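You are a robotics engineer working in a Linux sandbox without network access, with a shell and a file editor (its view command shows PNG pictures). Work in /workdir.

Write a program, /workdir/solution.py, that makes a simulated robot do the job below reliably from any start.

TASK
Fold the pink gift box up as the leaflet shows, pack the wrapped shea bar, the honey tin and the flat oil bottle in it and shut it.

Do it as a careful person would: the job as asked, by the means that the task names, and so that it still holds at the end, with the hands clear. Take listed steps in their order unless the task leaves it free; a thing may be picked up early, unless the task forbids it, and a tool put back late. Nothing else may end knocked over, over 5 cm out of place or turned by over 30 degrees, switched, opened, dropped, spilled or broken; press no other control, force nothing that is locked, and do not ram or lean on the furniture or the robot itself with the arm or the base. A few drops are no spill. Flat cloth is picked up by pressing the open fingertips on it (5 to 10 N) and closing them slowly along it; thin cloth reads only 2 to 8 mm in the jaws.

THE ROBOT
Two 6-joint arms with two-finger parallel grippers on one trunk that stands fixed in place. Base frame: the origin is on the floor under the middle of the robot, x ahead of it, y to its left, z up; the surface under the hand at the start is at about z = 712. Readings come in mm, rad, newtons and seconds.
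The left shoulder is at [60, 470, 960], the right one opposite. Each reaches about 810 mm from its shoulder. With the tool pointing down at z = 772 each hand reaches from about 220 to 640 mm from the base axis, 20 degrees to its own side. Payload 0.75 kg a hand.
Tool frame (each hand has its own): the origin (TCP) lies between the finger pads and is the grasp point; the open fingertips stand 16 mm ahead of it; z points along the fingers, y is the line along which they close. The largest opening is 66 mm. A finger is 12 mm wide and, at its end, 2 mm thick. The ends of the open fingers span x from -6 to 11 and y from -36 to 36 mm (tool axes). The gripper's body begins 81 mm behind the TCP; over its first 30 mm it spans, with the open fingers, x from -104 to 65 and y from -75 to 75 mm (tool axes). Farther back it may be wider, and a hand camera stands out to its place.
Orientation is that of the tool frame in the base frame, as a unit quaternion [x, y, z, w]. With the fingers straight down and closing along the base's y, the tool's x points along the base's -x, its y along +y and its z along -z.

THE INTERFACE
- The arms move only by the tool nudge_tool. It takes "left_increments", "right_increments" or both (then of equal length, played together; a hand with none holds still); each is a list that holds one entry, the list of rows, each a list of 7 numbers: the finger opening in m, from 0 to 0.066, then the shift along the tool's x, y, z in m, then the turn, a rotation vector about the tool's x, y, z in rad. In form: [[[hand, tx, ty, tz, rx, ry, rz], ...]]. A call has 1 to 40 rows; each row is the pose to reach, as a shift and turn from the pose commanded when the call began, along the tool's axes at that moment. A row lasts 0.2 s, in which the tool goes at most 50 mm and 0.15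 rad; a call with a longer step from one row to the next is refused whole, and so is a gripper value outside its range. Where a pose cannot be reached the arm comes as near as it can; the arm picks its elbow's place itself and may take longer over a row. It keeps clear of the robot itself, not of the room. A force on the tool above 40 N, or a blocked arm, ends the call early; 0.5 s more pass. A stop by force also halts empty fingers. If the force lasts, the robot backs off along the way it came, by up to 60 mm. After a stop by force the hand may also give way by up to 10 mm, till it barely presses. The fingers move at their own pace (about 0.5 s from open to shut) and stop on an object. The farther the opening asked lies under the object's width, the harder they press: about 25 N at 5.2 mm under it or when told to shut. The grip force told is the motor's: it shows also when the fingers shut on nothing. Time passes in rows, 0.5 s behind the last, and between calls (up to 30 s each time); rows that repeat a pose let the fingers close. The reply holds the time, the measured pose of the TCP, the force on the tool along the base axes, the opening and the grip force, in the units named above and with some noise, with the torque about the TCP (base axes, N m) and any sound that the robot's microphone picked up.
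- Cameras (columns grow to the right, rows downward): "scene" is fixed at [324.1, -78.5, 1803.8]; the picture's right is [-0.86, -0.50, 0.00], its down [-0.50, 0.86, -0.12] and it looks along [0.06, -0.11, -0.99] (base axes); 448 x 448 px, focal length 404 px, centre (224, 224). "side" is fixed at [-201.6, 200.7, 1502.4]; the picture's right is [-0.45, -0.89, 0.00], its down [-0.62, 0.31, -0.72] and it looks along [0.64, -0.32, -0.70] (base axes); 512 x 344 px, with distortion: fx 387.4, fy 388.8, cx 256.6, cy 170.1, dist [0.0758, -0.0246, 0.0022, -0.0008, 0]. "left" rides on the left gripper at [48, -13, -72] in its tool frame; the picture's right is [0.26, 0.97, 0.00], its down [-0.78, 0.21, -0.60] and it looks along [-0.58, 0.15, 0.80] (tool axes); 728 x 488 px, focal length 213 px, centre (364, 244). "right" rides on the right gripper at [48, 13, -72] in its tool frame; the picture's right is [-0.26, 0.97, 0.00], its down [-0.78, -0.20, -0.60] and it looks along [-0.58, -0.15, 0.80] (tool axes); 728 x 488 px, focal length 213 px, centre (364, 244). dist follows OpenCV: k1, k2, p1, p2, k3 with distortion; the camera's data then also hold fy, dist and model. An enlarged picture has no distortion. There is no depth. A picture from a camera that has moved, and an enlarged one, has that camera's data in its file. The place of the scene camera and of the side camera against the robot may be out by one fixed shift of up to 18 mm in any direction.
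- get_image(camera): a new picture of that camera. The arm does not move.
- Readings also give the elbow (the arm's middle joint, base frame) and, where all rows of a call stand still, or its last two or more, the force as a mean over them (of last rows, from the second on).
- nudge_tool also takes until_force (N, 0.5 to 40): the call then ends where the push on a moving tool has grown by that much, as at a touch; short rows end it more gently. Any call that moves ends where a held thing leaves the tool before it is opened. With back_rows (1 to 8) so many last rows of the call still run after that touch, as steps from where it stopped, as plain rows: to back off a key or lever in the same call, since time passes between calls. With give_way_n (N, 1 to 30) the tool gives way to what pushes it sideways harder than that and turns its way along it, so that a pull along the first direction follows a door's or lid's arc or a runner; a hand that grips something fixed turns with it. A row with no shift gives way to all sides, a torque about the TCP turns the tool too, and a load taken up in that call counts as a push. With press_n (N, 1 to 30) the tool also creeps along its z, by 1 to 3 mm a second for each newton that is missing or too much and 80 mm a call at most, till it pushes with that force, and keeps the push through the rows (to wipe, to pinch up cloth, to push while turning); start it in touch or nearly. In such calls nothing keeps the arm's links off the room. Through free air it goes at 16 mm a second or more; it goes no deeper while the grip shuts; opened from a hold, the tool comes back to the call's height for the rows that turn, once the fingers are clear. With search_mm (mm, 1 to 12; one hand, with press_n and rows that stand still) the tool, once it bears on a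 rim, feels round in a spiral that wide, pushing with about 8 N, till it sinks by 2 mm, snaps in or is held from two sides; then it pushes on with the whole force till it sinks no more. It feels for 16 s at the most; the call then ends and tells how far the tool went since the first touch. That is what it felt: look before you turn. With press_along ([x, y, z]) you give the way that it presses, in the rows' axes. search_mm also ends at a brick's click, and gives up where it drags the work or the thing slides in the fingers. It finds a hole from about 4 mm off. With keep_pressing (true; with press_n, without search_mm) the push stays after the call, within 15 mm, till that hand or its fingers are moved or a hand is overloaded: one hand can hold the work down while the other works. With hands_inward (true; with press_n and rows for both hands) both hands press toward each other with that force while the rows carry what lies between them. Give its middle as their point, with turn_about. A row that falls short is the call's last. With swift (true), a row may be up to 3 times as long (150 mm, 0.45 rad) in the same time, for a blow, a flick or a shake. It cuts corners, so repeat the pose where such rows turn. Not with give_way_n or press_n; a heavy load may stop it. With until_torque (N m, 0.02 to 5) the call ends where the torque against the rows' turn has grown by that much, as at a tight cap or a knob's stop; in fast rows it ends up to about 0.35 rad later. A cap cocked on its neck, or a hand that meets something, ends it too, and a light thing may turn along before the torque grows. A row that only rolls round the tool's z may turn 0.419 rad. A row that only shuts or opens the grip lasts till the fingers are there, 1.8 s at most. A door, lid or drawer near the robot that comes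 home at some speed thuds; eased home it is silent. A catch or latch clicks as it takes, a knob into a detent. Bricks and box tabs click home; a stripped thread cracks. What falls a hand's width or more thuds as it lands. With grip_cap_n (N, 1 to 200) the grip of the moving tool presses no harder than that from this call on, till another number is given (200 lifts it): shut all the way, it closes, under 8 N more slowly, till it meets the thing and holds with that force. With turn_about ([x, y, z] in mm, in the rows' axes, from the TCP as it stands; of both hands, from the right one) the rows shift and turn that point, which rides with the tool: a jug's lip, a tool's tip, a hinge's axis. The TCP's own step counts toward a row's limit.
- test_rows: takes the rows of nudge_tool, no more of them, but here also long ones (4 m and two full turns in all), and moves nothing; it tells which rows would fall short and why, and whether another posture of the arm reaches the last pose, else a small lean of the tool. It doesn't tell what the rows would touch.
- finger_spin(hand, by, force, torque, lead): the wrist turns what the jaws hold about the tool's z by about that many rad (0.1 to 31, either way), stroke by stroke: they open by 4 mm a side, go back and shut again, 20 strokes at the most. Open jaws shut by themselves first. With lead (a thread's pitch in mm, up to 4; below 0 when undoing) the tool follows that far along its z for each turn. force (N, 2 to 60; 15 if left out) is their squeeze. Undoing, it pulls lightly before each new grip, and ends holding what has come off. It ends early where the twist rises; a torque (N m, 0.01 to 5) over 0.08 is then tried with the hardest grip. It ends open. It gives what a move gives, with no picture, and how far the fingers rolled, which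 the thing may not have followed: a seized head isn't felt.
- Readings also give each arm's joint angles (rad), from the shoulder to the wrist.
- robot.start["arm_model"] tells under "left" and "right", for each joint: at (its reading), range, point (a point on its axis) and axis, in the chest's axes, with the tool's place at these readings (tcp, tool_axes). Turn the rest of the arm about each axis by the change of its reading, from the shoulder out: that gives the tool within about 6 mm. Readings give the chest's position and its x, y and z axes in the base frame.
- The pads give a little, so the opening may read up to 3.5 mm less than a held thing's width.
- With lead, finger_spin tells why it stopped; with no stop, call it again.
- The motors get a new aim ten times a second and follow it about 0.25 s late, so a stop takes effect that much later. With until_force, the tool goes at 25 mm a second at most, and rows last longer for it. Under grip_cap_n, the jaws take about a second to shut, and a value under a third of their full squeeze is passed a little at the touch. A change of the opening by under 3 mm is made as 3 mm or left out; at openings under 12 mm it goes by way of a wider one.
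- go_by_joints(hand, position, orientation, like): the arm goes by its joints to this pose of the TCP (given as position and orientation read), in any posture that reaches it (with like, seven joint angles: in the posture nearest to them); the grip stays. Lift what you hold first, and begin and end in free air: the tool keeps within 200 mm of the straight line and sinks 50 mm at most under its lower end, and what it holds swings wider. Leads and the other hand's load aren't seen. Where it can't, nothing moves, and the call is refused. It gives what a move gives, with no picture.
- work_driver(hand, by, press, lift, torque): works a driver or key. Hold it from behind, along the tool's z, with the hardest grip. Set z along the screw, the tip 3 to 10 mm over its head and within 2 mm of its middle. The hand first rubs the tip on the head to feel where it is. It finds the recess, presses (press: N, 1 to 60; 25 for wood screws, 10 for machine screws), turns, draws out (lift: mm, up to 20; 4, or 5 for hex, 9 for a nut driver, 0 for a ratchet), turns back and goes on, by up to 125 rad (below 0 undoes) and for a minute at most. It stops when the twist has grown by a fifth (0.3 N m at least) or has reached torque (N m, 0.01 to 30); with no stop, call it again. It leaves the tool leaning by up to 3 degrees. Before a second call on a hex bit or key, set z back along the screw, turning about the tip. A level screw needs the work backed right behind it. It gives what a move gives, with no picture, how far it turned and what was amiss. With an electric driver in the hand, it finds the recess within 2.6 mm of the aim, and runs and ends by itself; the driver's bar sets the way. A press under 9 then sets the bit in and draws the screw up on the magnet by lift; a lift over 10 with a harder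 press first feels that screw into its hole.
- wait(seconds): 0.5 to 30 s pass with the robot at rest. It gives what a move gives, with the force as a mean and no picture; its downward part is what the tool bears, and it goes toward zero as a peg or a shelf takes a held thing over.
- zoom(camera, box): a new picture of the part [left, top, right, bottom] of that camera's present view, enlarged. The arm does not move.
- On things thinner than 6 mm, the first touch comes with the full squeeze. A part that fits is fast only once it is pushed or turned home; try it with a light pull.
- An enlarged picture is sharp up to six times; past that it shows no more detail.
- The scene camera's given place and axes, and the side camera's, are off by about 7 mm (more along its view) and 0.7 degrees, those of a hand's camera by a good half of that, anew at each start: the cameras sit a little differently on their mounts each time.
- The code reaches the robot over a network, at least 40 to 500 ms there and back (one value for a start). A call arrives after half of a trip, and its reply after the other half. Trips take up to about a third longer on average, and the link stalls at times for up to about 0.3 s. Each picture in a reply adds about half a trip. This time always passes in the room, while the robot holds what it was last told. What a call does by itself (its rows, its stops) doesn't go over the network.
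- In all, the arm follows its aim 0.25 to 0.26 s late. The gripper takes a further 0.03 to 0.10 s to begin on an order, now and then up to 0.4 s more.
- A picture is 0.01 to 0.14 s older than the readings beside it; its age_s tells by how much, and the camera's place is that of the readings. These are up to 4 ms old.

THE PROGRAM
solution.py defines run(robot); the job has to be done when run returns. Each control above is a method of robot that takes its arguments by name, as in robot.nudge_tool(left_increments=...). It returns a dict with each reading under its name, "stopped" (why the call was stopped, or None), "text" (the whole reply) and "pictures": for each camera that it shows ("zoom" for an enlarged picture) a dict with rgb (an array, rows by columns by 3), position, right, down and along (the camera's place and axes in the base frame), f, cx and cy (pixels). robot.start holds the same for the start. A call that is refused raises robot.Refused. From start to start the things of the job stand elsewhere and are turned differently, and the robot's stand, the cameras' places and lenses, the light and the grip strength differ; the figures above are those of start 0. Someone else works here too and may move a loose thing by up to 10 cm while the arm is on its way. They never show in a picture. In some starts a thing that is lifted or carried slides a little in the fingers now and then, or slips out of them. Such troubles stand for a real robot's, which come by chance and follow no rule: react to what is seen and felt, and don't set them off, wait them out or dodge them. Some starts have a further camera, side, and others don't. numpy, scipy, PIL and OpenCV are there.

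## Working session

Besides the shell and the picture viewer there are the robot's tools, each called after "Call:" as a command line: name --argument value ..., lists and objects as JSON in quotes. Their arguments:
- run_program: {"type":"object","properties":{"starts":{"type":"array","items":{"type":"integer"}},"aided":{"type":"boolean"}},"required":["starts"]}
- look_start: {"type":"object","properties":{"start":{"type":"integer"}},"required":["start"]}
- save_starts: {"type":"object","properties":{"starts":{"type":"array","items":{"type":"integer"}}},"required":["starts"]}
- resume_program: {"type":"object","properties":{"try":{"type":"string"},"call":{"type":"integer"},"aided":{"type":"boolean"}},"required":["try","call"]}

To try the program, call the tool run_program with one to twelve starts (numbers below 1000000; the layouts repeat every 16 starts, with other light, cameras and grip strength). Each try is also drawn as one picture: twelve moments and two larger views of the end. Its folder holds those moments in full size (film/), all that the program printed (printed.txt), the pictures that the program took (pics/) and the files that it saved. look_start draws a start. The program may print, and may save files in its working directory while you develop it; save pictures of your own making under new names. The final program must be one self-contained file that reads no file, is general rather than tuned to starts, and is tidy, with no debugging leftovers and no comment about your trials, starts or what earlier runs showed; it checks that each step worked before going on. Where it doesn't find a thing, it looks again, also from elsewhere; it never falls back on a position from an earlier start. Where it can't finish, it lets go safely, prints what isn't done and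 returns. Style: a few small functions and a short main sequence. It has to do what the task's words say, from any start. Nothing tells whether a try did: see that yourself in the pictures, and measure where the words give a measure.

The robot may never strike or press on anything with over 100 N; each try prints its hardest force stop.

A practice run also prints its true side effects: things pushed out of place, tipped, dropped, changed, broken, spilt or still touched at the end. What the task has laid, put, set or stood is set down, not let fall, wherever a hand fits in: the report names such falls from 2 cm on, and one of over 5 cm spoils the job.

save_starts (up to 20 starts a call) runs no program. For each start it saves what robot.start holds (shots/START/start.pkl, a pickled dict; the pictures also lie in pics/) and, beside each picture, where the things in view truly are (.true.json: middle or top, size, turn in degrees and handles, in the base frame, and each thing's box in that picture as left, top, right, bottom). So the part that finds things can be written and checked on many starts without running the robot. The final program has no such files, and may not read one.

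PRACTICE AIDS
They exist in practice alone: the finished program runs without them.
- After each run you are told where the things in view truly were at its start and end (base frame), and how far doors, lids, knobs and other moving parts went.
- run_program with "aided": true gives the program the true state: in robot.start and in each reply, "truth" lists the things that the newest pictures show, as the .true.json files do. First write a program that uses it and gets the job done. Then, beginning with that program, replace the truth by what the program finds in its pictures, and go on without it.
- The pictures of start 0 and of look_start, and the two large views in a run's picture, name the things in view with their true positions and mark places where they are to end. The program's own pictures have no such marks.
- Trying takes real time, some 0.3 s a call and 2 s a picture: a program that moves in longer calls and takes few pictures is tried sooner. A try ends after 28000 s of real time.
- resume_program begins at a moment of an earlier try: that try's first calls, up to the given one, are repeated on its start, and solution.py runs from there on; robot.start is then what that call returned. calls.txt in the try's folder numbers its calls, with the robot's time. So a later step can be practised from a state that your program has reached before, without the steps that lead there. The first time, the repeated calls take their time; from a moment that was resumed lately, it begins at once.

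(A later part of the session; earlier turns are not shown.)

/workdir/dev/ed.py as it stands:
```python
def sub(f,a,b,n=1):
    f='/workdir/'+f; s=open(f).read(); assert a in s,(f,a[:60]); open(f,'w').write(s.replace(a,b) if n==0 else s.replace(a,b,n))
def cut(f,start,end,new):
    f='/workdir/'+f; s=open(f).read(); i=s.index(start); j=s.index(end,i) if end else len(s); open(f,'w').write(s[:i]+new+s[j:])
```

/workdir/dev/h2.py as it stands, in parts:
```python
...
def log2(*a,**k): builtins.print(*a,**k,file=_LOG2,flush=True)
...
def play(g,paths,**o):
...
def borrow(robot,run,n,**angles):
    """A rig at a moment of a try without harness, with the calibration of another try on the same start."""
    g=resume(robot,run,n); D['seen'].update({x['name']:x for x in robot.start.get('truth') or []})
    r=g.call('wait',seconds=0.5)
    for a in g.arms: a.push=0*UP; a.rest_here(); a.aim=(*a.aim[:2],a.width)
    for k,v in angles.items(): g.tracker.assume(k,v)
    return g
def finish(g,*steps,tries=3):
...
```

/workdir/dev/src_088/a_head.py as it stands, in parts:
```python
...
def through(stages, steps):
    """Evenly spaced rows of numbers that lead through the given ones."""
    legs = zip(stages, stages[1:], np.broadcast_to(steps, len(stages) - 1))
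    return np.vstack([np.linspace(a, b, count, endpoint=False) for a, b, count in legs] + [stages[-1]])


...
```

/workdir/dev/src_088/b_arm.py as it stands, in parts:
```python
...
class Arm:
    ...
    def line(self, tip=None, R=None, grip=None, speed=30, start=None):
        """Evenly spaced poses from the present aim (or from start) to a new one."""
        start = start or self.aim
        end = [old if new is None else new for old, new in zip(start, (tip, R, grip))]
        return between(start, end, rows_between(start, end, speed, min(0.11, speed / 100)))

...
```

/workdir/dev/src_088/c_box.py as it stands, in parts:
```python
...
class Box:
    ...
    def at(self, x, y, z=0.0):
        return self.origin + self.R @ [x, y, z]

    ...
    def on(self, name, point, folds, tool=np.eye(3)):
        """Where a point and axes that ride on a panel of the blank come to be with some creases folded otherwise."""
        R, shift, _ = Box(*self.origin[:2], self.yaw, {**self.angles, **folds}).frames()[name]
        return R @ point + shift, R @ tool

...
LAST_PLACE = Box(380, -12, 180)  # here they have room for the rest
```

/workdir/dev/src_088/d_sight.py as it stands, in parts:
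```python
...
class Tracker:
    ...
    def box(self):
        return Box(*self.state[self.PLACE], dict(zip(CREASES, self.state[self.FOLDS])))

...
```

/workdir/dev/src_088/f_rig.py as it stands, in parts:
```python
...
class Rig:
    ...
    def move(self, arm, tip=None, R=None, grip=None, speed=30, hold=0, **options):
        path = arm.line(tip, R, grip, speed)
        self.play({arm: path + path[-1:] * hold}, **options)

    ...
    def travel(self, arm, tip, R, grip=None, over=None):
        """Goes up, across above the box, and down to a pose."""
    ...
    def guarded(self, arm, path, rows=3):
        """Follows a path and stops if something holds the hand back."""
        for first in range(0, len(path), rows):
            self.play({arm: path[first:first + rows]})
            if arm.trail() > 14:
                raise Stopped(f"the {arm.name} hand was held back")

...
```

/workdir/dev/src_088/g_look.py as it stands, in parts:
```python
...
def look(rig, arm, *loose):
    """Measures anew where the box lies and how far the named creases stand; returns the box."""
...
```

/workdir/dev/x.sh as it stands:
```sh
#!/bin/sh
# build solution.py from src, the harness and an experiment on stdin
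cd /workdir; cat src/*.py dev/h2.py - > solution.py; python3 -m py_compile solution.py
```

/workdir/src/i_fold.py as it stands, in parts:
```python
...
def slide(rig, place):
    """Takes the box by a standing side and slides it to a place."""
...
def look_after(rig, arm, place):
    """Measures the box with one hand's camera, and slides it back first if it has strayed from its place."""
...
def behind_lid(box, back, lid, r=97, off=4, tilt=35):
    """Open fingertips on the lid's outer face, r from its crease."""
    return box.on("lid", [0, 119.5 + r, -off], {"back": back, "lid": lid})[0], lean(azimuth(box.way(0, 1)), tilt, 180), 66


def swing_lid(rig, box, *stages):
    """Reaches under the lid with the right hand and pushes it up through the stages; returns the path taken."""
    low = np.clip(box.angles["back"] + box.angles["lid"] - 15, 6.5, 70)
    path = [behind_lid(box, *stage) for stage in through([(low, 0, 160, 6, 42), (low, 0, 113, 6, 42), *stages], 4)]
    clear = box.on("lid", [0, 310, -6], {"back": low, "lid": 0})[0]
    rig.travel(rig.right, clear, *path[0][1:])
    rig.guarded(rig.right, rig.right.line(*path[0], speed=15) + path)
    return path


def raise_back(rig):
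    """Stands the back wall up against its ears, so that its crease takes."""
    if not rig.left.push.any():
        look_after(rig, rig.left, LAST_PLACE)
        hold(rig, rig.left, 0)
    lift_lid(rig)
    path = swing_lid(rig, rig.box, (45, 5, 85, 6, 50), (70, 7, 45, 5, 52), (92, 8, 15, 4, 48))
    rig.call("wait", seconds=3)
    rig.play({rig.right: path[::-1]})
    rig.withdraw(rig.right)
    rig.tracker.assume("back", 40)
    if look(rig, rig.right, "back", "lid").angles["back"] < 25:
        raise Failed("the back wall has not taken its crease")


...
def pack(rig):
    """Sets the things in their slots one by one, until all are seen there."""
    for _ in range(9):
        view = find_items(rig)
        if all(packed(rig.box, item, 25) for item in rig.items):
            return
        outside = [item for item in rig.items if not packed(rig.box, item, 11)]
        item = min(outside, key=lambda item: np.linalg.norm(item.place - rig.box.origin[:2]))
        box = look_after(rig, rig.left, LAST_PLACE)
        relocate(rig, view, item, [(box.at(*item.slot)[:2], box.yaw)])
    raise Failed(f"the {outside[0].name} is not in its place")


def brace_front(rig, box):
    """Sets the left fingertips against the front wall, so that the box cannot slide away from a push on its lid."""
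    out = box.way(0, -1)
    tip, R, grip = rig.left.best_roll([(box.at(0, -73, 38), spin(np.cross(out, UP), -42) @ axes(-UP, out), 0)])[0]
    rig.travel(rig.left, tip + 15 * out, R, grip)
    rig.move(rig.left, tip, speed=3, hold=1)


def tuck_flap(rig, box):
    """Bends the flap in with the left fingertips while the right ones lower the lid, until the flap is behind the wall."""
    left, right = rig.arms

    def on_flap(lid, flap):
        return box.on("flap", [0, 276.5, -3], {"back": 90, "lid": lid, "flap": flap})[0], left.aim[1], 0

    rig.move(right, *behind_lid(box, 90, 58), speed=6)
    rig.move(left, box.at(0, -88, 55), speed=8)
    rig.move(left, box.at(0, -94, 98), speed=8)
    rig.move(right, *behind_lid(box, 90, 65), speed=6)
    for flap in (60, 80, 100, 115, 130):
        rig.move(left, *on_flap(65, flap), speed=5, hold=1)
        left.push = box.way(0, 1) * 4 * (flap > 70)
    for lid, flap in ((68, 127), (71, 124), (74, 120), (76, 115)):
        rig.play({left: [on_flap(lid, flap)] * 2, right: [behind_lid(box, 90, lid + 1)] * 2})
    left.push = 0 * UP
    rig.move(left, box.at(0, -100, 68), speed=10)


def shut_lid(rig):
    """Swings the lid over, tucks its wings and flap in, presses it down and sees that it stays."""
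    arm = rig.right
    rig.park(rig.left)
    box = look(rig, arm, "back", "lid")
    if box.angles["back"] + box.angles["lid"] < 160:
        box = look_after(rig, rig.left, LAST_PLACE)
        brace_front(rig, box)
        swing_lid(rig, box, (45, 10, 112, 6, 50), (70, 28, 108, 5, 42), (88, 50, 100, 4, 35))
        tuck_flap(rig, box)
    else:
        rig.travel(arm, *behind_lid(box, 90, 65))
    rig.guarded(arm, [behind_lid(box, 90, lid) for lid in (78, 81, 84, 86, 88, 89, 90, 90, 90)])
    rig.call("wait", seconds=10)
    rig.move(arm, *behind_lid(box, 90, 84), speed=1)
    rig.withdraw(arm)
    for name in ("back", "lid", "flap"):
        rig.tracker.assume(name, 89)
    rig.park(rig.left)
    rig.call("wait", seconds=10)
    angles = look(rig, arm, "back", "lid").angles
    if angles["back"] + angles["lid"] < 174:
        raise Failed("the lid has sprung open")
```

```bash
cd /workdir && python3 - <<'E'
import sys; sys.path.insert(0,'dev')
from ed import *
cut('src/i_fold.py','def swing_lid','def raise_back','''def swing_lid(rig, box, *stages):
    """Reaches behind the lid with the right hand and pushes it up through the stages; returns the path taken."""
    low = max(box.angles["back"] - 15, 6.5), max(box.angles["lid"] - 5, 0)
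    path = [behind_lid(box, *stage) for stage in through([(*low, 160, 6, 42), (*low, 113, 6, 42), *stages], 4)]
    rig.travel(rig.right, *behind_lid(box, *low, 190, 6, 42))
    rig.guarded(rig.right, rig.right.line(*path[0], speed=15) + path)
    return path


''')
sub('src/i_fold.py','''        swing_lid(rig, box, (45, 10, 112, 6, 50), (70, 28, 108, 5, 42), (88, 50, 100, 4, 35))
''','''        if box.angles["lid"] < 20:
            swing_lid(rig, box, (45, 10, 112, 6, 50), (70, 28, 108, 5, 42), (88, 50, 100, 4, 35))
        else:  # a lid that is bent already would run its wings into the ears unless the back wall goes first
            swing_lid(rig, box, (40, 0, -10, 6, 42), (92, 0, -10, 4, 45), (92, 58, 8, 4, 45), (90, 60, 97, 4, 35))
''')
E
dev/x.sh <<'E'
def run(robot):
    g=borrow(robot,'090_start115',807,back=89,lid=89,flap=89); finish(g,shut_lid,tries=2)
E
```

```text
(no output)
```

Call:
resume_program --try "089_start115" --call 829 --aided true

```text
start 115: the program ran to its end; ended at 2569 s after 120 calls; force stops 0; side effects: none; picture: runs/093_start115/film.png
truly, at the start (base frame, mm): pink gift box middle [354.0, -92.0, 713.0], turned 180.0 degrees; wrapped shea bar middle [573.0, 36.0, 722.0], turned 21.0 degrees; pink gift box inside top [354.0, -93.0, 715.0], turned 180.0 degrees; honey tin middle [335.0, 146.0, 722.0], turned -177.0 degrees; flat oil bottle middle [488.0, 104.0, 721.0], turned 157.0 degrees; blue dish middle [346.0, 270.0, 719.0], turned 0.0 degrees; white bowl middle [406.0, 400.0, 744.0], turned 0.0 degrees; pink gift box back wall middle [354.0, -187.0, 713.0], turned to -0.0 degrees (shut 90.0, open 0.0); pink gift box right side middle [243.0, -91.0, 713.0], turned to 0.0 degrees (shut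 90.0, open 0.0); pink gift box right back ear middle [243.0, -186.0, 713.0], turned to 0.0 degrees (shut 90.0, open 0.0); pink gift box inner wall middle [355.0, 59.0, 713.0], turned to 0.0 degrees (shut 90.0, open 0.0); beeswax candle middle [246.0, 385.0, 732.0], turned 0.0 degrees; pink gift box front wall middle [355.0, 4.0, 713.0], turned to -0.0 degrees (shut 90.0, open 0.0); pink gift box left side middle [465.0, -92.0, 713.0], turned to 0.0 degrees (shut 90.0, open 0.0); pink gift box left back ear middle [464.0, -187.0, 713.0], turned to 0.0 degrees (shut 90.0, open 0.0); pink gift box lid middle [353.0, -278.0, 713.0], turned to -0.0 degrees (shut 90.0, open 0.0)
truly, at the end (base frame, mm): pink gift box middle [365.0, -37.0, 713.0], turned 179.0 degrees; wrapped shea bar middle [324.0, -61.0, 725.0], turned -91.0 degrees; pink gift box inside top [365.0, -39.0, 715.0], turned 179.0 degrees; honey tin middle [362.0, -2.0, 725.0], turned -121.0 degrees; flat oil bottle middle [405.0, -64.0, 724.0], turned 179.0 degrees; beeswax candle middle [246.0, 385.0, 732.0], turned 0.0 degrees; red candle cup middle [246.0, 465.0, 727.0], turned 0.0 degrees; pink gift box lid flap middle [364.0, -99.0, 894.0], turned to 36.4 degrees (shut 90.0, open 0.0); pink gift box right lid wing middle [282.0, -107.0, 815.0], turned to 89.7 degrees (shut 90.0, open 0.0); pink gift box lid middle [364.0, -126.0, 816.0], turned to 51.2 degrees (shut 90.0, open 0.0); white bowl middle [406.0, 400.0, 744.0], turned 0.0 degrees; leaflet middle [483.0, -609.0, 845.0], turned -171.0 degrees; blue dish middle [346.0, 270.0, 719.0], turned 0.0 degrees; pink gift box left lid wing middle [446.0, -109.0, 815.0], turned to 89.7 degrees (shut 90.0, open 0.0); copper spoon middle [246.0, 608.0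, 720.0], turned 90.0 degrees; pink gift box right back ear middle [304.0, -106.0, 738.0], turned to 86.2 degrees (shut 90.0, open 0.0)
truly, parts that move: pink gift box back wall turns from 90 (shut) to 0 (open) degrees: -0 at the start, -0 to 90.6 on the way, 50 at the end; pink gift box right side turns from 90 (shut) to 0 (open) degrees: 0 at the start, 0 to 89 on the way, 89 at the end; pink gift box right back ear turns from 90 (shut) to 0 (open) degrees: 0 at the start, 0 to 90.1 on the way, 86.2 at the end; pink gift box inner wall turns from 90 (shut) to 0 (open) degrees: 0 at the start, 0 to 96.1 on the way, 96.1 at the end; pink gift box front wall turns from 90 (shut) to 0 (open) degrees: -0 at the start, -0 to 89.8 on the way, 89.4 at the end; pink gift box left side turns from 90 (shut) to 0 (open) degrees: 0 at the start, 0 to 89 on the way, 89 at the end; pink gift box left back ear turns from 90 (shut) to 0 (open) degrees: 0 at the start, 0 to 90.4 on the way, 86.1 at the end; pink gift box lid turns from 90 (shut) to 0 (open) degrees: -0 at the start, -0 to 87.1 on the way, 51.2 at the end
```

```bash
cd /workdir; cat > dev/l2.sh <<'E'
#!/bin/sh
# compact log2 of a run
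grep -vE "travel|fit .* True" /workdir/runs/$1/log2.txt | sed -E 's/(tin|bottle|bar)\([^)]*\)?//g; s/ +/ /g' | cut -c1-${W:-170}
E
chmod +x dev/l2.sh; dev/l2.sh 093_start115
```

```text
===== shut_lid call 808 (374 0 713 y178 t0) LS=89 RS=89 LFE=90 RFE=90 LBE=85 RBE=89 FW=89 WT=85 IW=92 BW=84 LID=70 FLAP=51 LW=90 RW=90
808 2259s look right BW LID (378 -1 y178) err [ 6.6 -2.7] -0.4 BW=51/51 LID=48/51 FLAP=89/51 RBE=79/86
 fit 820 False
 fit 820 False
 fit 822 False
 fit 822 False
 fit 826 False
 fit 826 False
816 2299s look left (377 0 y178) err [ 6. -1.7] -0.5 FLAP=90/51 RBE=79/86
830 L 2307s brace_front/shut_lid [ 0.1 -74. 36.8] e [ 0.1 -1. -1.2] F [-2 3 1] w 0.0 2N 
832 R 2317s guarded/swing_lid [ 0.3 141.8 185.6] e [ 0.3 0.1 -1.3] F [0 0 1] w 65.9 0N 
833 R 2319s guarded/swing_lid [ 0.6 136.3 151. ] e [ 0.6 0.2 -1.1] F [1 0 1] w 65.9 0N BW=50
834 R 2320s guarded/swing_lid [ -2.8 138.9 75.2] e [-2.8 -1. 2.3] F [ 0 -1 1] w 65.9 0N 
835 R 2322s guarded/swing_lid [-3.5 99.1 32.9] e [-3.5 0.3 4.4] F [-2 -3 -1] w 65.9 0N (372 -1 713 y178 t0) LBE=87 RBE=87 BW=63 LID=50
836 R 2323s guarded/swing_lid [-2.8 79.9 37.3] e [-2.8 5.6 -2.2] F [-2 -6 1] w 65.9 0N (372 0 713 y177 t0) LBE=90 RBE=90 FW=90 BW=90 
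837 R 2325s guarded/swing_lid [-1.8 73.3 54.9] e [-1.8 3. 0.2] F [ 0 -2 -1] w 65.9 0N (372 0 713 y178 t0) LBE=89 RBE=89 FW=89 BW=88 LID=52 
838 R 2326s guarded/swing_lid [ 1.3 27.3 80.3] e [ 1.3 -0. 1.2] F [-1 -1 -1] w 65.9 0N (373 1 713 y178 t0) LBE=90 RBE=90 WT=84 IW=95 BW=90 LID=61 
839 R 2327s guarded/swing_lid [ -0.5 -10.1 100.9] e [-0.5 0.3 -0.4] F [-2 -4 1] w 65.9 0N RBE=89 BW=86 LID=65
830 2327s swing_lid (373 1 713 y178 t0) LS=89 RS=89 LFE=90 RFE=90 LBE=90 RBE=89 FW=89 WT=84 IW=95 BW=86 LID=65 FLAP=51 LW=90 RW=90
840 R 2328s tuck_flap/shut_lid [ 0.7 -9. 103.3] e [ 0.7 -0.5 -0.9] F [ 4 3 -1] w 65.9 0N BW=84 LID=66
841 L 2330s tuck_flap/shut_lid [ 0.8 -87.7 54.6] e [ 0.8 0.3 -0.4] F [ 2 -2 -2] w 0.0 2N 
842 L 2332s tuck_flap/shut_lid [ 0. -93.6 97.2] e [ 0. 0.4 -0.8] F [ 3 -2 -3] w 0.0 2N BW=83
843 R 2333s tuck_flap/shut_lid [ -0.8 -16.2 95.2] e [-0.8 -1.6 1.2] F [-2 -2 2] w 65.9 0N BW=85 LID=71
844 L 2335s tuck_flap/shut_lid [ -0. -71.1 94.2] e [-0. -0.8 -0. ] F [-2 3 2] w 0.0 3N 
845 L 2337s tuck_flap/shut_lid [ -0.6 -66.4 87.2] e [-0.6 -1.2 -0.3] F [-3 2 3] w 0.0 3N LID=72 FLAP=65
846 L 2338s tuck_flap/shut_lid [ 2.6 -53.9 84.1] e [2.6 4.1 1. ] F [-2 5 3] w 0.0 2N (372 -6 713 y178 t0) LID=73 FLAP=77 
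847 L 2340s tuck_flap/shut_lid [ 3. -47.8 82.2] e [3. 4.1 0.7] F [-2 4 1] w 0.0 3N (371 -12 713 y178 t0) LID=74 FLAP=79 
848 L 2341s tuck_flap/shut_lid [ 3. -42.3 82.7] e [3. 3.2 1.2] F [-2 4 2] w 0.0 3N (371 -17 713 y178 t0) FLAP=78 
849 L 2342s tuck_flap/shut_lid [ 4.4 -42.6 76.7] e [4.4 5.6 1.5] F [0 0 2] w 0.0 2N (371 -19 713 y178 t0) LBE=89 BW=86 LID=78 FLAP=71 
849 R 2342s tuck_flap/shut_lid [ -0.9 -17.9 87.9] e [-0.9 -0.4 0. ] F [-2 -2 1] w 65.9 0N 
850 L 2344s tuck_flap/shut_lid [ 5. -44.1 71.1] e [5. 6.6 2.5] F [1 0 2] w 0.0 2N LID=80 FLAP=69
850 R 2344s tuck_flap/shut_lid [ 0. -19.4 83.9] e [0. 0. 0.8] F [-2 -3 1] w 65.9 0N 
851 L 2345s tuck_flap/shut_lid [ 4.9 -46.2 64.9] e [4.9 7. 3. ] F [1 1 3] w 0.0 2N LID=82 FLAP=65
851 R 2345s tuck_flap/shut_lid [ 0. -20. 78.9] e [0. 1.1 0.5] F [-3 -2 2] w 65.9 0N 
852 L 2346s tuck_flap/shut_lid [ 4.9 -48.3 60.8] e [4.9 7.4 3.5] F [1 0 2] w 0.0 2N BW=87 LID=84 FLAP=58
852 R 2346s tuck_flap/shut_lid [ -0.7 -21.9 75.8] e [-0.7 0.1 0.7] F [-2 -2 0] w 65.9 0N 
853 L 2348s tuck_flap/shut_lid [ -0.8 -100.9 68.6] e [-0.8 -0.9 0.6] F [ 2 -3 -2] w 0.0 2N BW=86 LID=83
839 2348s tuck_flap (371 -19 713 y178 t0) LS=89 RS=89 LFE=90 RFE=90 LBE=89 RBE=89 FW=89 WT=84 IW=95 BW=86 LID=83 FLAP=58 LW=90 RW=90
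854 R 2350s guarded/shut_lid [ -0.6 -26.2 66.9] e [-0.6 -1.8 3.4] F [-2 -2 4] w 65.9 0N RBE=90 BW=90 LID=85 FLAP=46
855 R 2351s guarded/shut_lid [ -1.7 -29. 62.3] e [-1.7 -3.7 7.2] F [-3 -5 7] w 65.9 0N (371 -18 713 y178 t0) LID=86 FLAP=30 
856 R 2353s guarded/shut_lid [ -2.2 -29.9 61.7] e [-2.2 -4.5 8.3] F [-2 -4 8] w 65.9 0N (372 -17 713 y178 t0) FLAP=27 
858 R 2367s shut_lid/attempt [ 2.8 -25.5 65.2] e [ 2.8 -1.1 1.7] F [ 4 3 -2] w 65.9 0N BW=89 FLAP=40 
859 R 2368s withdraw/shut_lid [ 2.8 -25.5 65.3] e [ 2.8 -1.1 1.8] F [ 2 4 -1] w 65.9 0N 
860 R 2369s withdraw/shut_lid [ 0.1 -10.1 86.4] e [ 0.1 -1.7 -0.1] F [ 3 3 -2] w 65.9 0N RBE=89 BW=86 LID=77
862 2395s look right BW LID (377 -17 y178) err [ 7. -1.5] 0.4 IW=89/95 BW=57/50 LID=39/51 FLAP=89/42 RBE=79/86
Trouble shut_lid the lid has sprung open
867 L 2399s let_go/attempt [ 130. -416.6 287.8] e [-0.1 -1.5 -0.1] F [-1 0 -1] w 14.1 0N 
868 L 2402s let_go/attempt [ 130. -416.8 324.3] e [-0.1 -1.8 1.4] F [-1 -1 -2] w 65.9 0N 
869 R 2403s let_go/attempt [-92.7 118.5 252.7] e [ 0.1 -1. -0.5] F [-4 -3 -1] w 14.1 0N 
870 R 2405s let_go/attempt [-98.9 123.7 277.3] e [ 0.8 -2.5 -7.4] F [-7 -3 -3] w 65.9 0N 
873 2431s look right BW LID (377 -16 y178) err [ 7.1 -0.9] 0.3 IW=89/95 BW=47/50 LID=52/51 FLAP=89/42 RBE=79/86
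878 2449s look left (376 -16 y178) err [ 6.6 -0.8] 0.5 IW=89/95 FLAP=89/42 RBE=79/86
884 L 2459s brace_front/shut_lid [ 0.1 -73.7 36.4] e [ 0.1 -0.7 -1.6] F [-2 3 2] w 0.0 19N 
886 R 2469s guarded/swing_lid [ 1. 143.9 183.6] e [ 1. 0.4 -0.8] F [0 0 2] w 65.9 0N 
887 R 2471s guarded/swing_lid [ 0.1 139.8 160. ] e [ 0.1 0.1 -1.3] F [0 0 1] w 65.9 0N 
888 R 2472s guarded/swing_lid [ -0.4 142.9 103.2] e [-0.4 -1.1 -1.1] F [0 0 1] w 65.9 0N 
889 R 2474s guarded/swing_lid [ 1.3 105.4 21.7] e [1.3 0.9 0.5] F [-1 -1 2] w 65.9 0N 
890 R 2475s guarded/swing_lid [-1.7 87.4 35.8] e [-1.7 4.2 -2. ] F [ 0 -1 -2] w 65.9 0N LBE=89 RBE=89 BW=81 
891 R 2477s guarded/swing_lid [-2.5 77.9 49.6] e [-2.5 4. -1. ] F [ 2 1 -2] w 65.9 0N LBE=90 RBE=90 BW=90 LID=52 
892 R 2478s guarded/swing_lid [-1.8 48.4 68.1] e [-1.8 2.3 0.1] F [ 1 -2 -2] w 65.9 0N (371 -16 713 y179 t0) FW=90 WT=83 IW=96 LID=59 
893 R 2480s guarded/swing_lid [ 2.1 -10.3 101. ] e [ 2.1 0.1 -0.3] F [-3 -2 1] w 65.9 0N RBE=89 FW=89 BW=86 LID=65 
884 2479s swing_lid (371 -16 713 y179 t0) LS=89 RS=89 LFE=90 RFE=90 LBE=90 RBE=89 FW=89 WT=83 IW=96 BW=86 LID=65 FLAP=42 LW=90 RW=90
894 R 2481s tuck_flap/shut_lid [ 2.6 -9.4 103.5] e [ 2.6 -0.9 -0.7] F [ 3 3 -2] w 65.9 0N BW=84 LID=67
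895 L 2482s tuck_flap/shut_lid [ 0.2 -87.5 54.8] e [ 0.2 0.5 -0.2] F [ 3 -2 -3] w 0.0 19N 
896 L 2484s tuck_flap/shut_lid [ -0.4 -93.8 97.9] e [-0.4 0.2 -0.1] F [ 3 -2 -2] w 0.0 20N LID=66
897 R 2486s tuck_flap/shut_lid [ 0.5 -15.1 94.7] e [ 0.5 -0.5 0.6] F [-3 -2 2] w 65.9 0N BW=85 LID=72
898 L 2488s tuck_flap/shut_lid [ -0.4 -70.6 94.1] e [-0.4 -0.3 -0.1] F [-2 3 1] w 0.0 19N FLAP=48 
899 L 2489s tuck_flap/shut_lid [ -1.5 -66. 87.8] e [-1.5 -0.9 0.3] F [-1 3 2] w 0.0 19N (371 -17 713 y179 t0) FLAP=62 
900 L 2491s tuck_flap/shut_lid [ 2.9 -53.7 84.6] e [2.9 4.3 1.6] F [-3 4 2] w 0.0 19N (368 -26 713 y178 t0) LBE=89 LID=74 FLAP=66 
901 L 2492s tuck_flap/shut_lid [ 4.2 -46.7 82.2] e [4.2 5.2 0.7] F [-2 4 2] w 0.0 18N (368 -33 713 y178 t0) LID=75 
902 L 2494s tuck_flap/shut_lid [ 3.5 -40.4 82.9] e [3.5 5.1 1.4] F [-2 4 2] w 0.0 19N (368 -39 713 y178 t0) FLAP=64 
903 L 2495s tuck_flap/shut_lid [ 5.5 -41.2 78.1] e [5.5 7. 3. ] F [0 0 1] w 0.0 19N (367 -39 713 y178 t0) BW=86 LID=78 FLAP=57 
903 R 2495s tuck_flap/shut_lid [ 0. -17.7 88.4] e [ 0. -0.2 0.5] F [-3 -2 2] w 65.9 0N 
904 L 2496s tuck_flap/shut_lid [ 5.6 -42.8 72. ] e [5.6 7.9 3.3] F [0 0 2] w 0.0 19N LID=80 FLAP=56
904 R 2496s tuck_flap/shut_lid [ 0.4 -19.1 83.4] e [0.4 0.3 0.3] F [-2 -3 2] w 65.9 0N 
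905 L 2497s tuck_flap/shut_lid [ 6.7 -45.4 65. ] e [6.7 7.8 3.1] F [1 0 2] w 0.0 19N (367 -40 713 y178 t0) LID=82 FLAP=55
905 R 2497s tuck_flap/shut_lid [ -0.1 -20.5 79. ] e [-0.1 0.5 0.7] F [-2 -2 2] w 65.9 0N 
906 L 2499s tuck_flap/shut_lid [ 7.3 -47.5 59.5] e [7.3 8.2 2.2] F [0 0 3] w 0.0 20N BW=87 LID=84
906 R 2499s tuck_flap/shut_lid [ -0.5 -22.2 75.6] e [-0.5 -0.2 0.5] F [-2 -2 2] w 65.9 0N 
907 L 2501s tuck_flap/shut_lid [ -0.9 -100.8 69.4] e [-0.9 -0.8 1.4] F [ 3 -2 -2] w 0.0 19N FLAP=53
893 2500s tuck_flap (367 -40 713 y178 t0) LS=89 RS=89 LFE=90 RFE=90 LBE=89 RBE=89 FW=89 WT=83 IW=96 BW=87 LID=84 FLAP=53 LW=90 RW=90
908 R 2502s guarded/shut_lid [ -0.6 -26.1 65.8] e [-0.6 -1.6 2.3] F [-2 -3 4] w 65.9 0N LBE=90 BW=89 LID=86 FLAP=41
909 R 2504s guarded/shut_lid [ -0.5 -27.6 61.6] e [-0.5 -2.3 6.5] F [-2 -5 7] w 65.9 0N BW=90 FLAP=25 
910 R 2505s guarded/shut_lid [ -1.2 -28.7 60.5] e [-1.2 -3.3 7.1] F [-4 -6 9] w 65.9 0N (368 -39 713 y178 t0) LID=87 FLAP=19 
912 R 2519s shut_lid/attempt [ 1.6 -24.7 64.8] e [ 1.6 -0.2 1.3] F [ 2 2 -2] w 65.9 0N (368 -38 713 y178 t0) RBE=90 BW=89 FLAP=34 
913 R 2520s withdraw/shut_lid [ 1.6 -24.6 65. ] e [ 1.6 -0.1 1.5] F [ 2 2 -1] w 65.9 0N 
914 R 2522s withdraw/shut_lid [ 0.3 -8.2 87.2] e [0.3 0.2 0.7] F [2 3 0] w 65.9 0N (368 -39 713 y178 t0) LBE=89 BW=86 LID=77
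916 2548s look right BW LID (372 -37 y179) err [ 7.2 -0.6] 0.3 WT=89/83 IW=89/96 BW=50/50 LID=50/51 FLAP=89/36 RBE=79/86
Trouble shut_lid the lid has sprung open
921 L 2552s let_go/attempt [ 118.7 -438.9 290.8] e [ 0.4 -0.2 -0. ] F [-1 -1 -2] w 14.1 0N 
922 L 2554s let_go/attempt [ 120. -438.3 324.2] e [ 1.8 0.3 -1.6] F [ 0 0 -2] w 65.9 0N 
923 R 2556s let_go/attempt [-95.3 115. 254.9] e [-0.6 -2.4 4. ] F [-6 -3 0] w 14.1 0N 
924 R 2558s let_go/attempt [-101.1 118.7 277.9] e [ 0.4 -5.5 -4.5] F [-6 -2 -1] w 65.9 0N 
GAVE UP
===== end call 927 2569s real 234s (365 -37 713 y179 t0) LS=89 RS=89 LFE=90 RFE=90 LBE=86 RBE=86 FW=89 WT=83 IW=96 BW=50 LID=51 FLAP=36 LW=90 RW=90
```

```bash
cd /workdir && python3 - <<'E'
import sys; sys.path.insert(0,'dev')
from ed import *
cut('src/i_fold.py','def tuck_flap','def shut_lid','''def tuck_flap(rig, box):
    """Bends the flap in with the left fingertips while the right ones lower the lid, until the flap is behind the wall.

    The left ones creep up the flap as they push: that jams the lid against the right ones, so the box cannot slide."""
    left, right = rig.arms

    def on_flap(lid, flap, r):
        return box.on("flap", [0, 252.4 + r, -3], {"back": 90, "lid": lid, "flap": flap})[0], left.aim[1], 0

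    rest = min(box.angles["flap"], 80)
    rig.move(right, *behind_lid(box, 90, 58), speed=6)
    rig.move(left, box.at(0, -88, 55), speed=8)
    rig.move(left, box.at(0, -98, 92), speed=8)
    rig.move(right, *behind_lid(box, 90, 65), speed=6)
    for flap, r in ((rest - 15, 31), (rest, 30), (rest + 15, 25), (rest + 35, 22), (135, 21)):
        rig.move(left, *on_flap(65, flap, r), speed=5, hold=1)
    for lid, flap in ((68, 132), (71, 129), (74, 125), (77, 120)):
        rig.play({left: [on_flap(lid, flap, 21)] * 2, right: [behind_lid(box, 90, lid + 2)] * 2})
    rig.move(left, box.at(0, -100, 68), speed=10)


''')
sub('src/i_fold.py','''        box = look_after(rig, rig.left, LAST_PLACE)
        brace_front(rig, box)
''','''        look(rig, arm, "flap")
        box = look_after(rig, rig.left, LAST_PLACE)
        brace_front(rig, box)
''')
E
dev/x.sh <<'E'
def run(robot):
    g=borrow(robot,'090_start115',807,back=89,lid=89,flap=89); finish(g,shut_lid,tries=1)
E
```

```text
(no output)
```

Call:
resume_program --try "089_start115" --call 829 --aided true

```text
start 115: the program ran to its end; ended at 2411 s after 63 calls; force stops 0; side effects: none; picture: runs/094_start115/film.png
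truly, at the start (base frame, mm): pink gift box middle [354.0, -92.0, 713.0], turned 180.0 degrees; wrapped shea bar middle [573.0, 36.0, 722.0], turned 21.0 degrees; pink gift box inside top [354.0, -93.0, 715.0], turned 180.0 degrees; honey tin middle [335.0, 146.0, 722.0], turned -177.0 degrees; flat oil bottle middle [488.0, 104.0, 721.0], turned 157.0 degrees; blue dish middle [346.0, 270.0, 719.0], turned 0.0 degrees; white bowl middle [406.0, 400.0, 744.0], turned 0.0 degrees; pink gift box back wall middle [354.0, -187.0, 713.0], turned to -0.0 degrees (shut 90.0, open 0.0); pink gift box right side middle [243.0, -91.0, 713.0], turned to 0.0 degrees (shut 90.0, open 0.0); pink gift box right back ear middle [243.0, -186.0, 713.0], turned to 0.0 degrees (shut 90.0, open 0.0); pink gift box inner wall middle [355.0, 59.0, 713.0], turned to 0.0 degrees (shut 90.0, open 0.0); beeswax candle middle [246.0, 385.0, 732.0], turned 0.0 degrees; pink gift box front wall middle [355.0, 4.0, 713.0], turned to -0.0 degrees (shut 90.0, open 0.0); pink gift box left side middle [465.0, -92.0, 713.0], turned to 0.0 degrees (shut 90.0, open 0.0); pink gift box left back ear middle [464.0, -187.0, 713.0], turned to 0.0 degrees (shut 90.0, open 0.0); pink gift box lid middle [353.0, -278.0, 713.0], turned to -0.0 degrees (shut 90.0, open 0.0)
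truly, at the end (base frame, mm): pink gift box middle [372.0, -9.0, 713.0], turned 178.0 degrees; wrapped shea bar middle [330.0, -33.0, 725.0], turned -92.0 degrees; pink gift box inside top [372.0, -11.0, 715.0], turned 178.0 degrees; honey tin middle [368.0, 22.0, 725.0], turned -123.0 degrees; flat oil bottle middle [412.0, -37.0, 724.0], turned 179.0 degrees; beeswax candle middle [246.0, 385.0, 732.0], turned 0.0 degrees; red candle cup middle [246.0, 465.0, 727.0], turned 0.0 degrees; white bowl middle [406.0, 400.0, 744.0], turned 0.0 degrees; pink gift box lid flap middle [370.0, -70.0, 892.0], turned to 43.2 degrees (shut 90.0, open 0.0); leaflet middle [483.0, -609.0, 845.0], turned -171.0 degrees; pink gift box lid middle [369.0, -99.0, 816.0], turned to 50.9 degrees (shut 90.0, open 0.0); blue dish middle [346.0, 270.0, 719.0], turned 0.0 degrees; pink gift box right lid wing middle [288.0, -78.0, 815.0], turned to 89.8 degrees (shut 90.0, open 0.0); copper spoon middle [246.0, 608.0, 720.0], turned 90.0 degrees; warmer base middle [396.0, 590.0, 722.0], turned -90.0 degrees; pink gift box left lid wing middle [452.0, -83.0, 815.0], turned to 89.8 degrees (shut 90.0, open 0.0)
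truly, parts that move: pink gift box back wall turns from 90 (shut) to 0 (open) degrees: -0 at the start, -0 to 90.6 on the way, 50 at the end; pink gift box right side turns from 90 (shut) to 0 (open) degrees: 0 at the start, 0 to 89 on the way, 89 at the end; pink gift box right back ear turns from 90 (shut) to 0 (open) degrees: 0 at the start, 0 to 90.1 on the way, 86.1 at the end; pink gift box inner wall turns from 90 (shut) to 0 (open) degrees: 0 at the start, 0 to 95.3 on the way, 95.3 at the end; pink gift box front wall turns from 90 (shut) to 0 (open) degrees: -0 at the start, -0 to 89.7 on the way, 89.4 at the end; pink gift box left side turns from 90 (shut) to 0 (open) degrees: 0 at the start, 0 to 89 on the way, 89 at the end; pink gift box left back ear turns from 90 (shut) to 0 (open) degrees: 0 at the start, 0 to 86.2 on the way, 86.1 at the end; pink gift box lid turns from 90 (shut) to 0 (open) degrees: -0 at the start, -0 to 86.6 on the way, 50.9 at the end
```

```bash
cd /workdir; dev/l2.sh 094_start115 | grep -v "guarded/swing"
```

```text
===== shut_lid call 808 (374 0 713 y178 t0) LS=89 RS=89 LFE=90 RFE=90 LBE=85 RBE=89 FW=89 WT=85 IW=92 BW=84 LID=70 FLAP=51 LW=90 RW=90
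808 2259s look right BW LID (378 -1 y178) err [ 6.6 -2.7] -0.4 BW=51/51 LID=48/51 FLAP=89/51 RBE=79/86
814 2276s look right FLAP (378 0 y177) err [ 6.5 -1.7] -0.6 FLAP=53/51 RBE=79/86
820 2286s look left (378 0 y178) err [ 6.5 -0.6] -0.1 RBE=79/86
827 L 2300s brace_front/shut_lid [ 0.1 -73.4 38.4] e [ 0.1 -0.4 0.4] F [-2 3 1] w 0.0 3N 
827 2320s swing_lid (373 2 713 y178 t0) LS=89 RS=89 LFE=90 RFE=90 LBE=86 RBE=89 FW=89 WT=84 IW=95 BW=85 LID=66 FLAP=51 LW=90 RW=90
837 R 2322s tuck_flap/shut_lid [ 2.7 -8.9 103.3] e [ 2.7 -0.3 -0.9] F [ 3 2 -1] w 65.9 0N BW=84 LID=67
838 L 2324s tuck_flap/shut_lid [ 0.3 -88.6 55.2] e [ 0.3 -0.6 0.2] F [ 2 -2 -2] w 0.0 3N LID=66 
839 L 2325s tuck_flap/shut_lid [ 0.8 -98.4 91.6] e [ 0.8 -0.4 -0.4] F [ 2 -1 -2] w 0.0 3N BW=83 
840 R 2327s tuck_flap/shut_lid [ -0.2 -15.4 94.9] e [-0.2 -0.8 0.9] F [-3 -3 1] w 65.9 0N BW=85 LID=72
841 L 2329s tuck_flap/shut_lid [ -0.9 -79.4 103.8] e [-0.9 0.3 2.3] F [-1 1 -1] w 0.0 3N 
842 L 2330s tuck_flap/shut_lid [ -0.7 -77.3 94. ] e [-0.7 -0.6 -0.2] F [-3 1 2] w 0.0 3N 
843 L 2332s tuck_flap/shut_lid [ -0.2 -69.9 90.7] e [-0.2 -0.8 -0.1] F [-2 3 1] w 0.0 2N FLAP=55
844 L 2333s tuck_flap/shut_lid [ -1.6 -63.7 86.3] e [-1.6 -2.2 -1.1] F [-3 3 0] w 0.0 3N (373 1 713 y178 t0) FLAP=69 
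845 L 2335s tuck_flap/shut_lid [ -3.8 -49.4 82.2] e [-3.8 -4.9 -2.6] F [-2 5 1] w 0.0 3N (374 -8 713 y178 t0) LID=73 FLAP=82 
846 L 2336s tuck_flap/shut_lid [ -2.8 -50.8 77.3] e [-2.8 -3.5 -1.2] F [1 1 2] w 0.0 2N (374 -9 713 y178 t0) BW=86 LID=77 FLAP=73 
846 R 2336s tuck_flap/shut_lid [ -1. -18.2 86.8] e [-1. 0. 0.5] F [-3 -3 2] w 65.9 0N 
847 L 2338s tuck_flap/shut_lid [ -2.5 -52.2 71.4] e [-2.5 -2.5 -0.5] F [1 0 1] w 0.0 2N (374 -10 713 y178 t0) LID=80 FLAP=71 
847 R 2338s tuck_flap/shut_lid [ -1.2 -20. 82.1] e [-1.2 0. 0.5] F [-2 -3 2] w 65.9 0N 
848 L 2339s tuck_flap/shut_lid [ -2.3 -53.6 65.2] e [-2.3 -1.5 -0. ] F [1 0 3] w 0.0 2N (374 -11 713 y178 t0) LID=82 FLAP=65 
848 R 2339s tuck_flap/shut_lid [ -0.9 -21.7 77. ] e [-0.9 -0.2 0.3] F [-1 -2 1] w 65.9 0N 
849 L 2340s tuck_flap/shut_lid [ -2.6 -55.4 60.1] e [-2.6 -0.8 1.8] F [1 2 4] w 0.0 2N BW=87 LID=84 FLAP=57 
849 R 2340s tuck_flap/shut_lid [ -1.1 -22.9 72.4] e [-1.1 -0.1 0.6] F [-2 -4 2] w 65.9 0N 
850 L 2342s tuck_flap/shut_lid [ -0.3 -100. 68.3] e [-0.3 -0. 0.3] F [ 2 -2 -2] w 0.0 3N LID=85 FLAP=56
836 2342s tuck_flap (374 -11 713 y178 t0) LS=89 RS=89 LFE=90 RFE=90 LBE=86 RBE=89 FW=89 WT=84 IW=95 BW=87 LID=85 FLAP=56 LW=90 RW=90
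851 R 2344s guarded/shut_lid [ -1.7 -28. 67.1] e [-1.7 -3.5 3.6] F [-3 -3 3] w 65.9 0N RBE=90 BW=90 LID=84 FLAP=49
852 R 2345s guarded/shut_lid [ -1.9 -29.4 62.4] e [-1.9 -4. 7.3] F [-3 -5 8] w 65.9 0N LID=86 FLAP=33
853 R 2346s guarded/shut_lid [ -2.2 -30.2 61.8] e [-2.2 -4.8 8.4] F [-2 -4 8] w 65.9 0N (374 -10 713 y178 t0) FLAP=30 
855 R 2360s shut_lid/attempt [ 1.9 -25.9 65.1] e [ 1.9 -1.5 1.6] F [ 3 2 -2] w 65.9 0N BW=89 FLAP=42 
856 R 2362s withdraw/shut_lid [ 1.8 -25.7 65.4] e [ 1.8 -1.3 1.9] F [ 3 4 -2] w 65.9 0N 
857 R 2363s withdraw/shut_lid [ 0.7 -10.1 87.3] e [ 0.7 -1.7 0.9] F [ 2 3 -2] w 65.9 0N RBE=89 BW=85 LID=76 
859 2389s look right BW LID (378 -11 y178) err [ 6.5 -2.1] 0.2 IW=89/95 BW=54/50 LID=44/51 FLAP=89/43 RBE=79/86
Trouble shut_lid the lid has sprung open
864 L 2393s let_go/attempt [ 132.8 -408. 290.1] e [ 0.5 -1.3 0.3] F [ 0 0 -2] w 14.1 0N 
865 L 2396s let_go/attempt [ 133.4 -409.2 324.9] e [ 1.1 -2.6 0.1] F [ 0 0 -2] w 65.9 0N 
866 R 2397s let_go/attempt [-93.6 125.4 246.1] e [-1.7 -0.9 -5.8] F [-6 -3 0] w 14.1 0N 
867 R 2399s let_go/attempt [-100.4 128.7 277.8] e [-1.5 -4.3 -5.6] F [-6 -3 -2] w 65.9 0N 
GAVE UP
===== end call 870 2410s real 114s (372 -9 713 y178 t0) LS=89 RS=89 LFE=90 RFE=90 LBE=86 RBE=86 FW=89 WT=84 IW=95 BW=50 LID=51 FLAP=43 LW=90 RW=90
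```

```bash
cd /workdir; ls; ls src dev | head -80; diff -r src dev/src_088; wc -l src/*.py
```

```text
__pycache__
dev
pics
runs
shots
solution.py
src
start0
dev:
b.sh
b2.sh
cal1.py
cal2.py
cal3.py
cmp.py
conv.py
core.py
ed.py
ends.py
fake.py
folds.py
fr.py
h2.py
harness.py
kin.py
l.sh
l2.sh
lay.py
lib0.py
mont.py
more1.py
more2.py
more3.py
off.py
off2.py
overs.py
pnp.py
relook.py
solution_085.py
solution_088.py
src_088
takes.py
tools.py
trunk.py
v.sh
x.sh

src:
a_head.py
b_arm.py
c_box.py
d_sight.py
e_items.py
f_rig.py
g_look.py
h_carry.py
i_fold.py
z_main.py
diff -r src/i_fold.py dev/src_088/i_fold.py
340,343c340,344
<     """Reaches behind the lid with the right hand and pushes it up through the stages; returns the path taken."""
<     low = max(box.angles["back"] - 15, 6.5), max(box.angles["lid"] - 5, 0)
<     path = [behind_lid(box, *stage) for stage in through([(*low, 160, 6, 42), (*low, 113, 6, 42), *stages], 4)]
<     rig.travel(rig.right, *behind_lid(box, *low, 190, 6, 42))
---
>     """Reaches under the lid with the right hand and pushes it up through the stages; returns the path taken."""
>     low = np.clip(box.angles["back"] + box.angles["lid"] - 15, 6.5, 70)
>     path = [behind_lid(box, *stage) for stage in through([(low, 0, 160, 6, 42), (low, 0, 113, 6, 42), *stages], 4)]
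>     clear = box.on("lid", [0, 310, -6], {"back": low, "lid": 0})[0]
>     rig.travel(rig.right, clear, *path[0][1:])
392,394c393
<     """Bends the flap in with the left fingertips while the right ones lower the lid, until the flap is behind the wall.
< 
<     The left ones creep up the flap as they push: that jams the lid against the right ones, so the box cannot slide."""
---
>     """Bends the flap in with the left fingertips while the right ones lower the lid, until the flap is behind the wall."""
397,398c396,397
<     def on_flap(lid, flap, r):
<         return box.on("flap", [0, 252.4 + r, -3], {"back": 90, "lid": lid, "flap": flap})[0], left.aim[1], 0
---
>     def on_flap(lid, flap):
>         return box.on("flap", [0, 278.4, -3], {"back": 90, "lid": lid, "flap": flap})[0], left.aim[1], 0
400d398
<     rest = min(box.angles["flap"], 80)
403c401
<     rig.move(left, box.at(0, -98, 92), speed=8)
---
>     rig.move(left, box.at(0, -90, 82), speed=8)
405,409c403,407
<     for flap, r in ((rest - 15, 31), (rest, 30), (rest + 15, 25), (rest + 35, 22), (135, 21)):
<         rig.move(left, *on_flap(65, flap, r), speed=5, hold=1)
<     for lid, flap in ((68, 132), (71, 129), (74, 125), (77, 120)):
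<         rig.play({left: [on_flap(lid, flap, 21)] * 2, right: [behind_lid(box, 90, lid + 2)] * 2})
<     rig.move(left, box.at(0, -100, 68), speed=10)
---
>     for flap in (90, 110, 130):
>         rig.move(left, *on_flap(65, flap), speed=5, hold=1)
>     for lid, flap in ((68, 127), (71, 124), (74, 120), (76, 115)):
>         rig.play({left: [on_flap(lid, flap)] * 2, right: [behind_lid(box, 90, lid + 1)] * 2})
>     rig.move(left, box.at(0, -100, 66), speed=10)
418d415
<         look(rig, arm, "flap")
421,424c418
<         if box.angles["lid"] < 20:
<             swing_lid(rig, box, (45, 10, 112, 6, 50), (70, 28, 108, 5, 42), (88, 50, 100, 4, 35))
<         else:  # a lid that is bent already would run its wings into the ears unless the back wall goes first
<             swing_lid(rig, box, (40, 0, -10, 6, 42), (92, 0, -10, 4, 45), (92, 58, 8, 4, 45), (90, 60, 97, 4, 35))
---
>         swing_lid(rig, box, (45, 10, 112, 6, 50), (70, 28, 108, 5, 42), (88, 50, 100, 4, 35))
  114 src/a_head.py
  159 src/b_arm.py
  110 src/c_box.py
  225 src/d_sight.py
   71 src/e_items.py
  148 src/f_rig.py
  104 src/g_look.py
  161 src/h_carry.py
  438 src/i_fold.py
   31 src/z_main.py
 1561 total
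```

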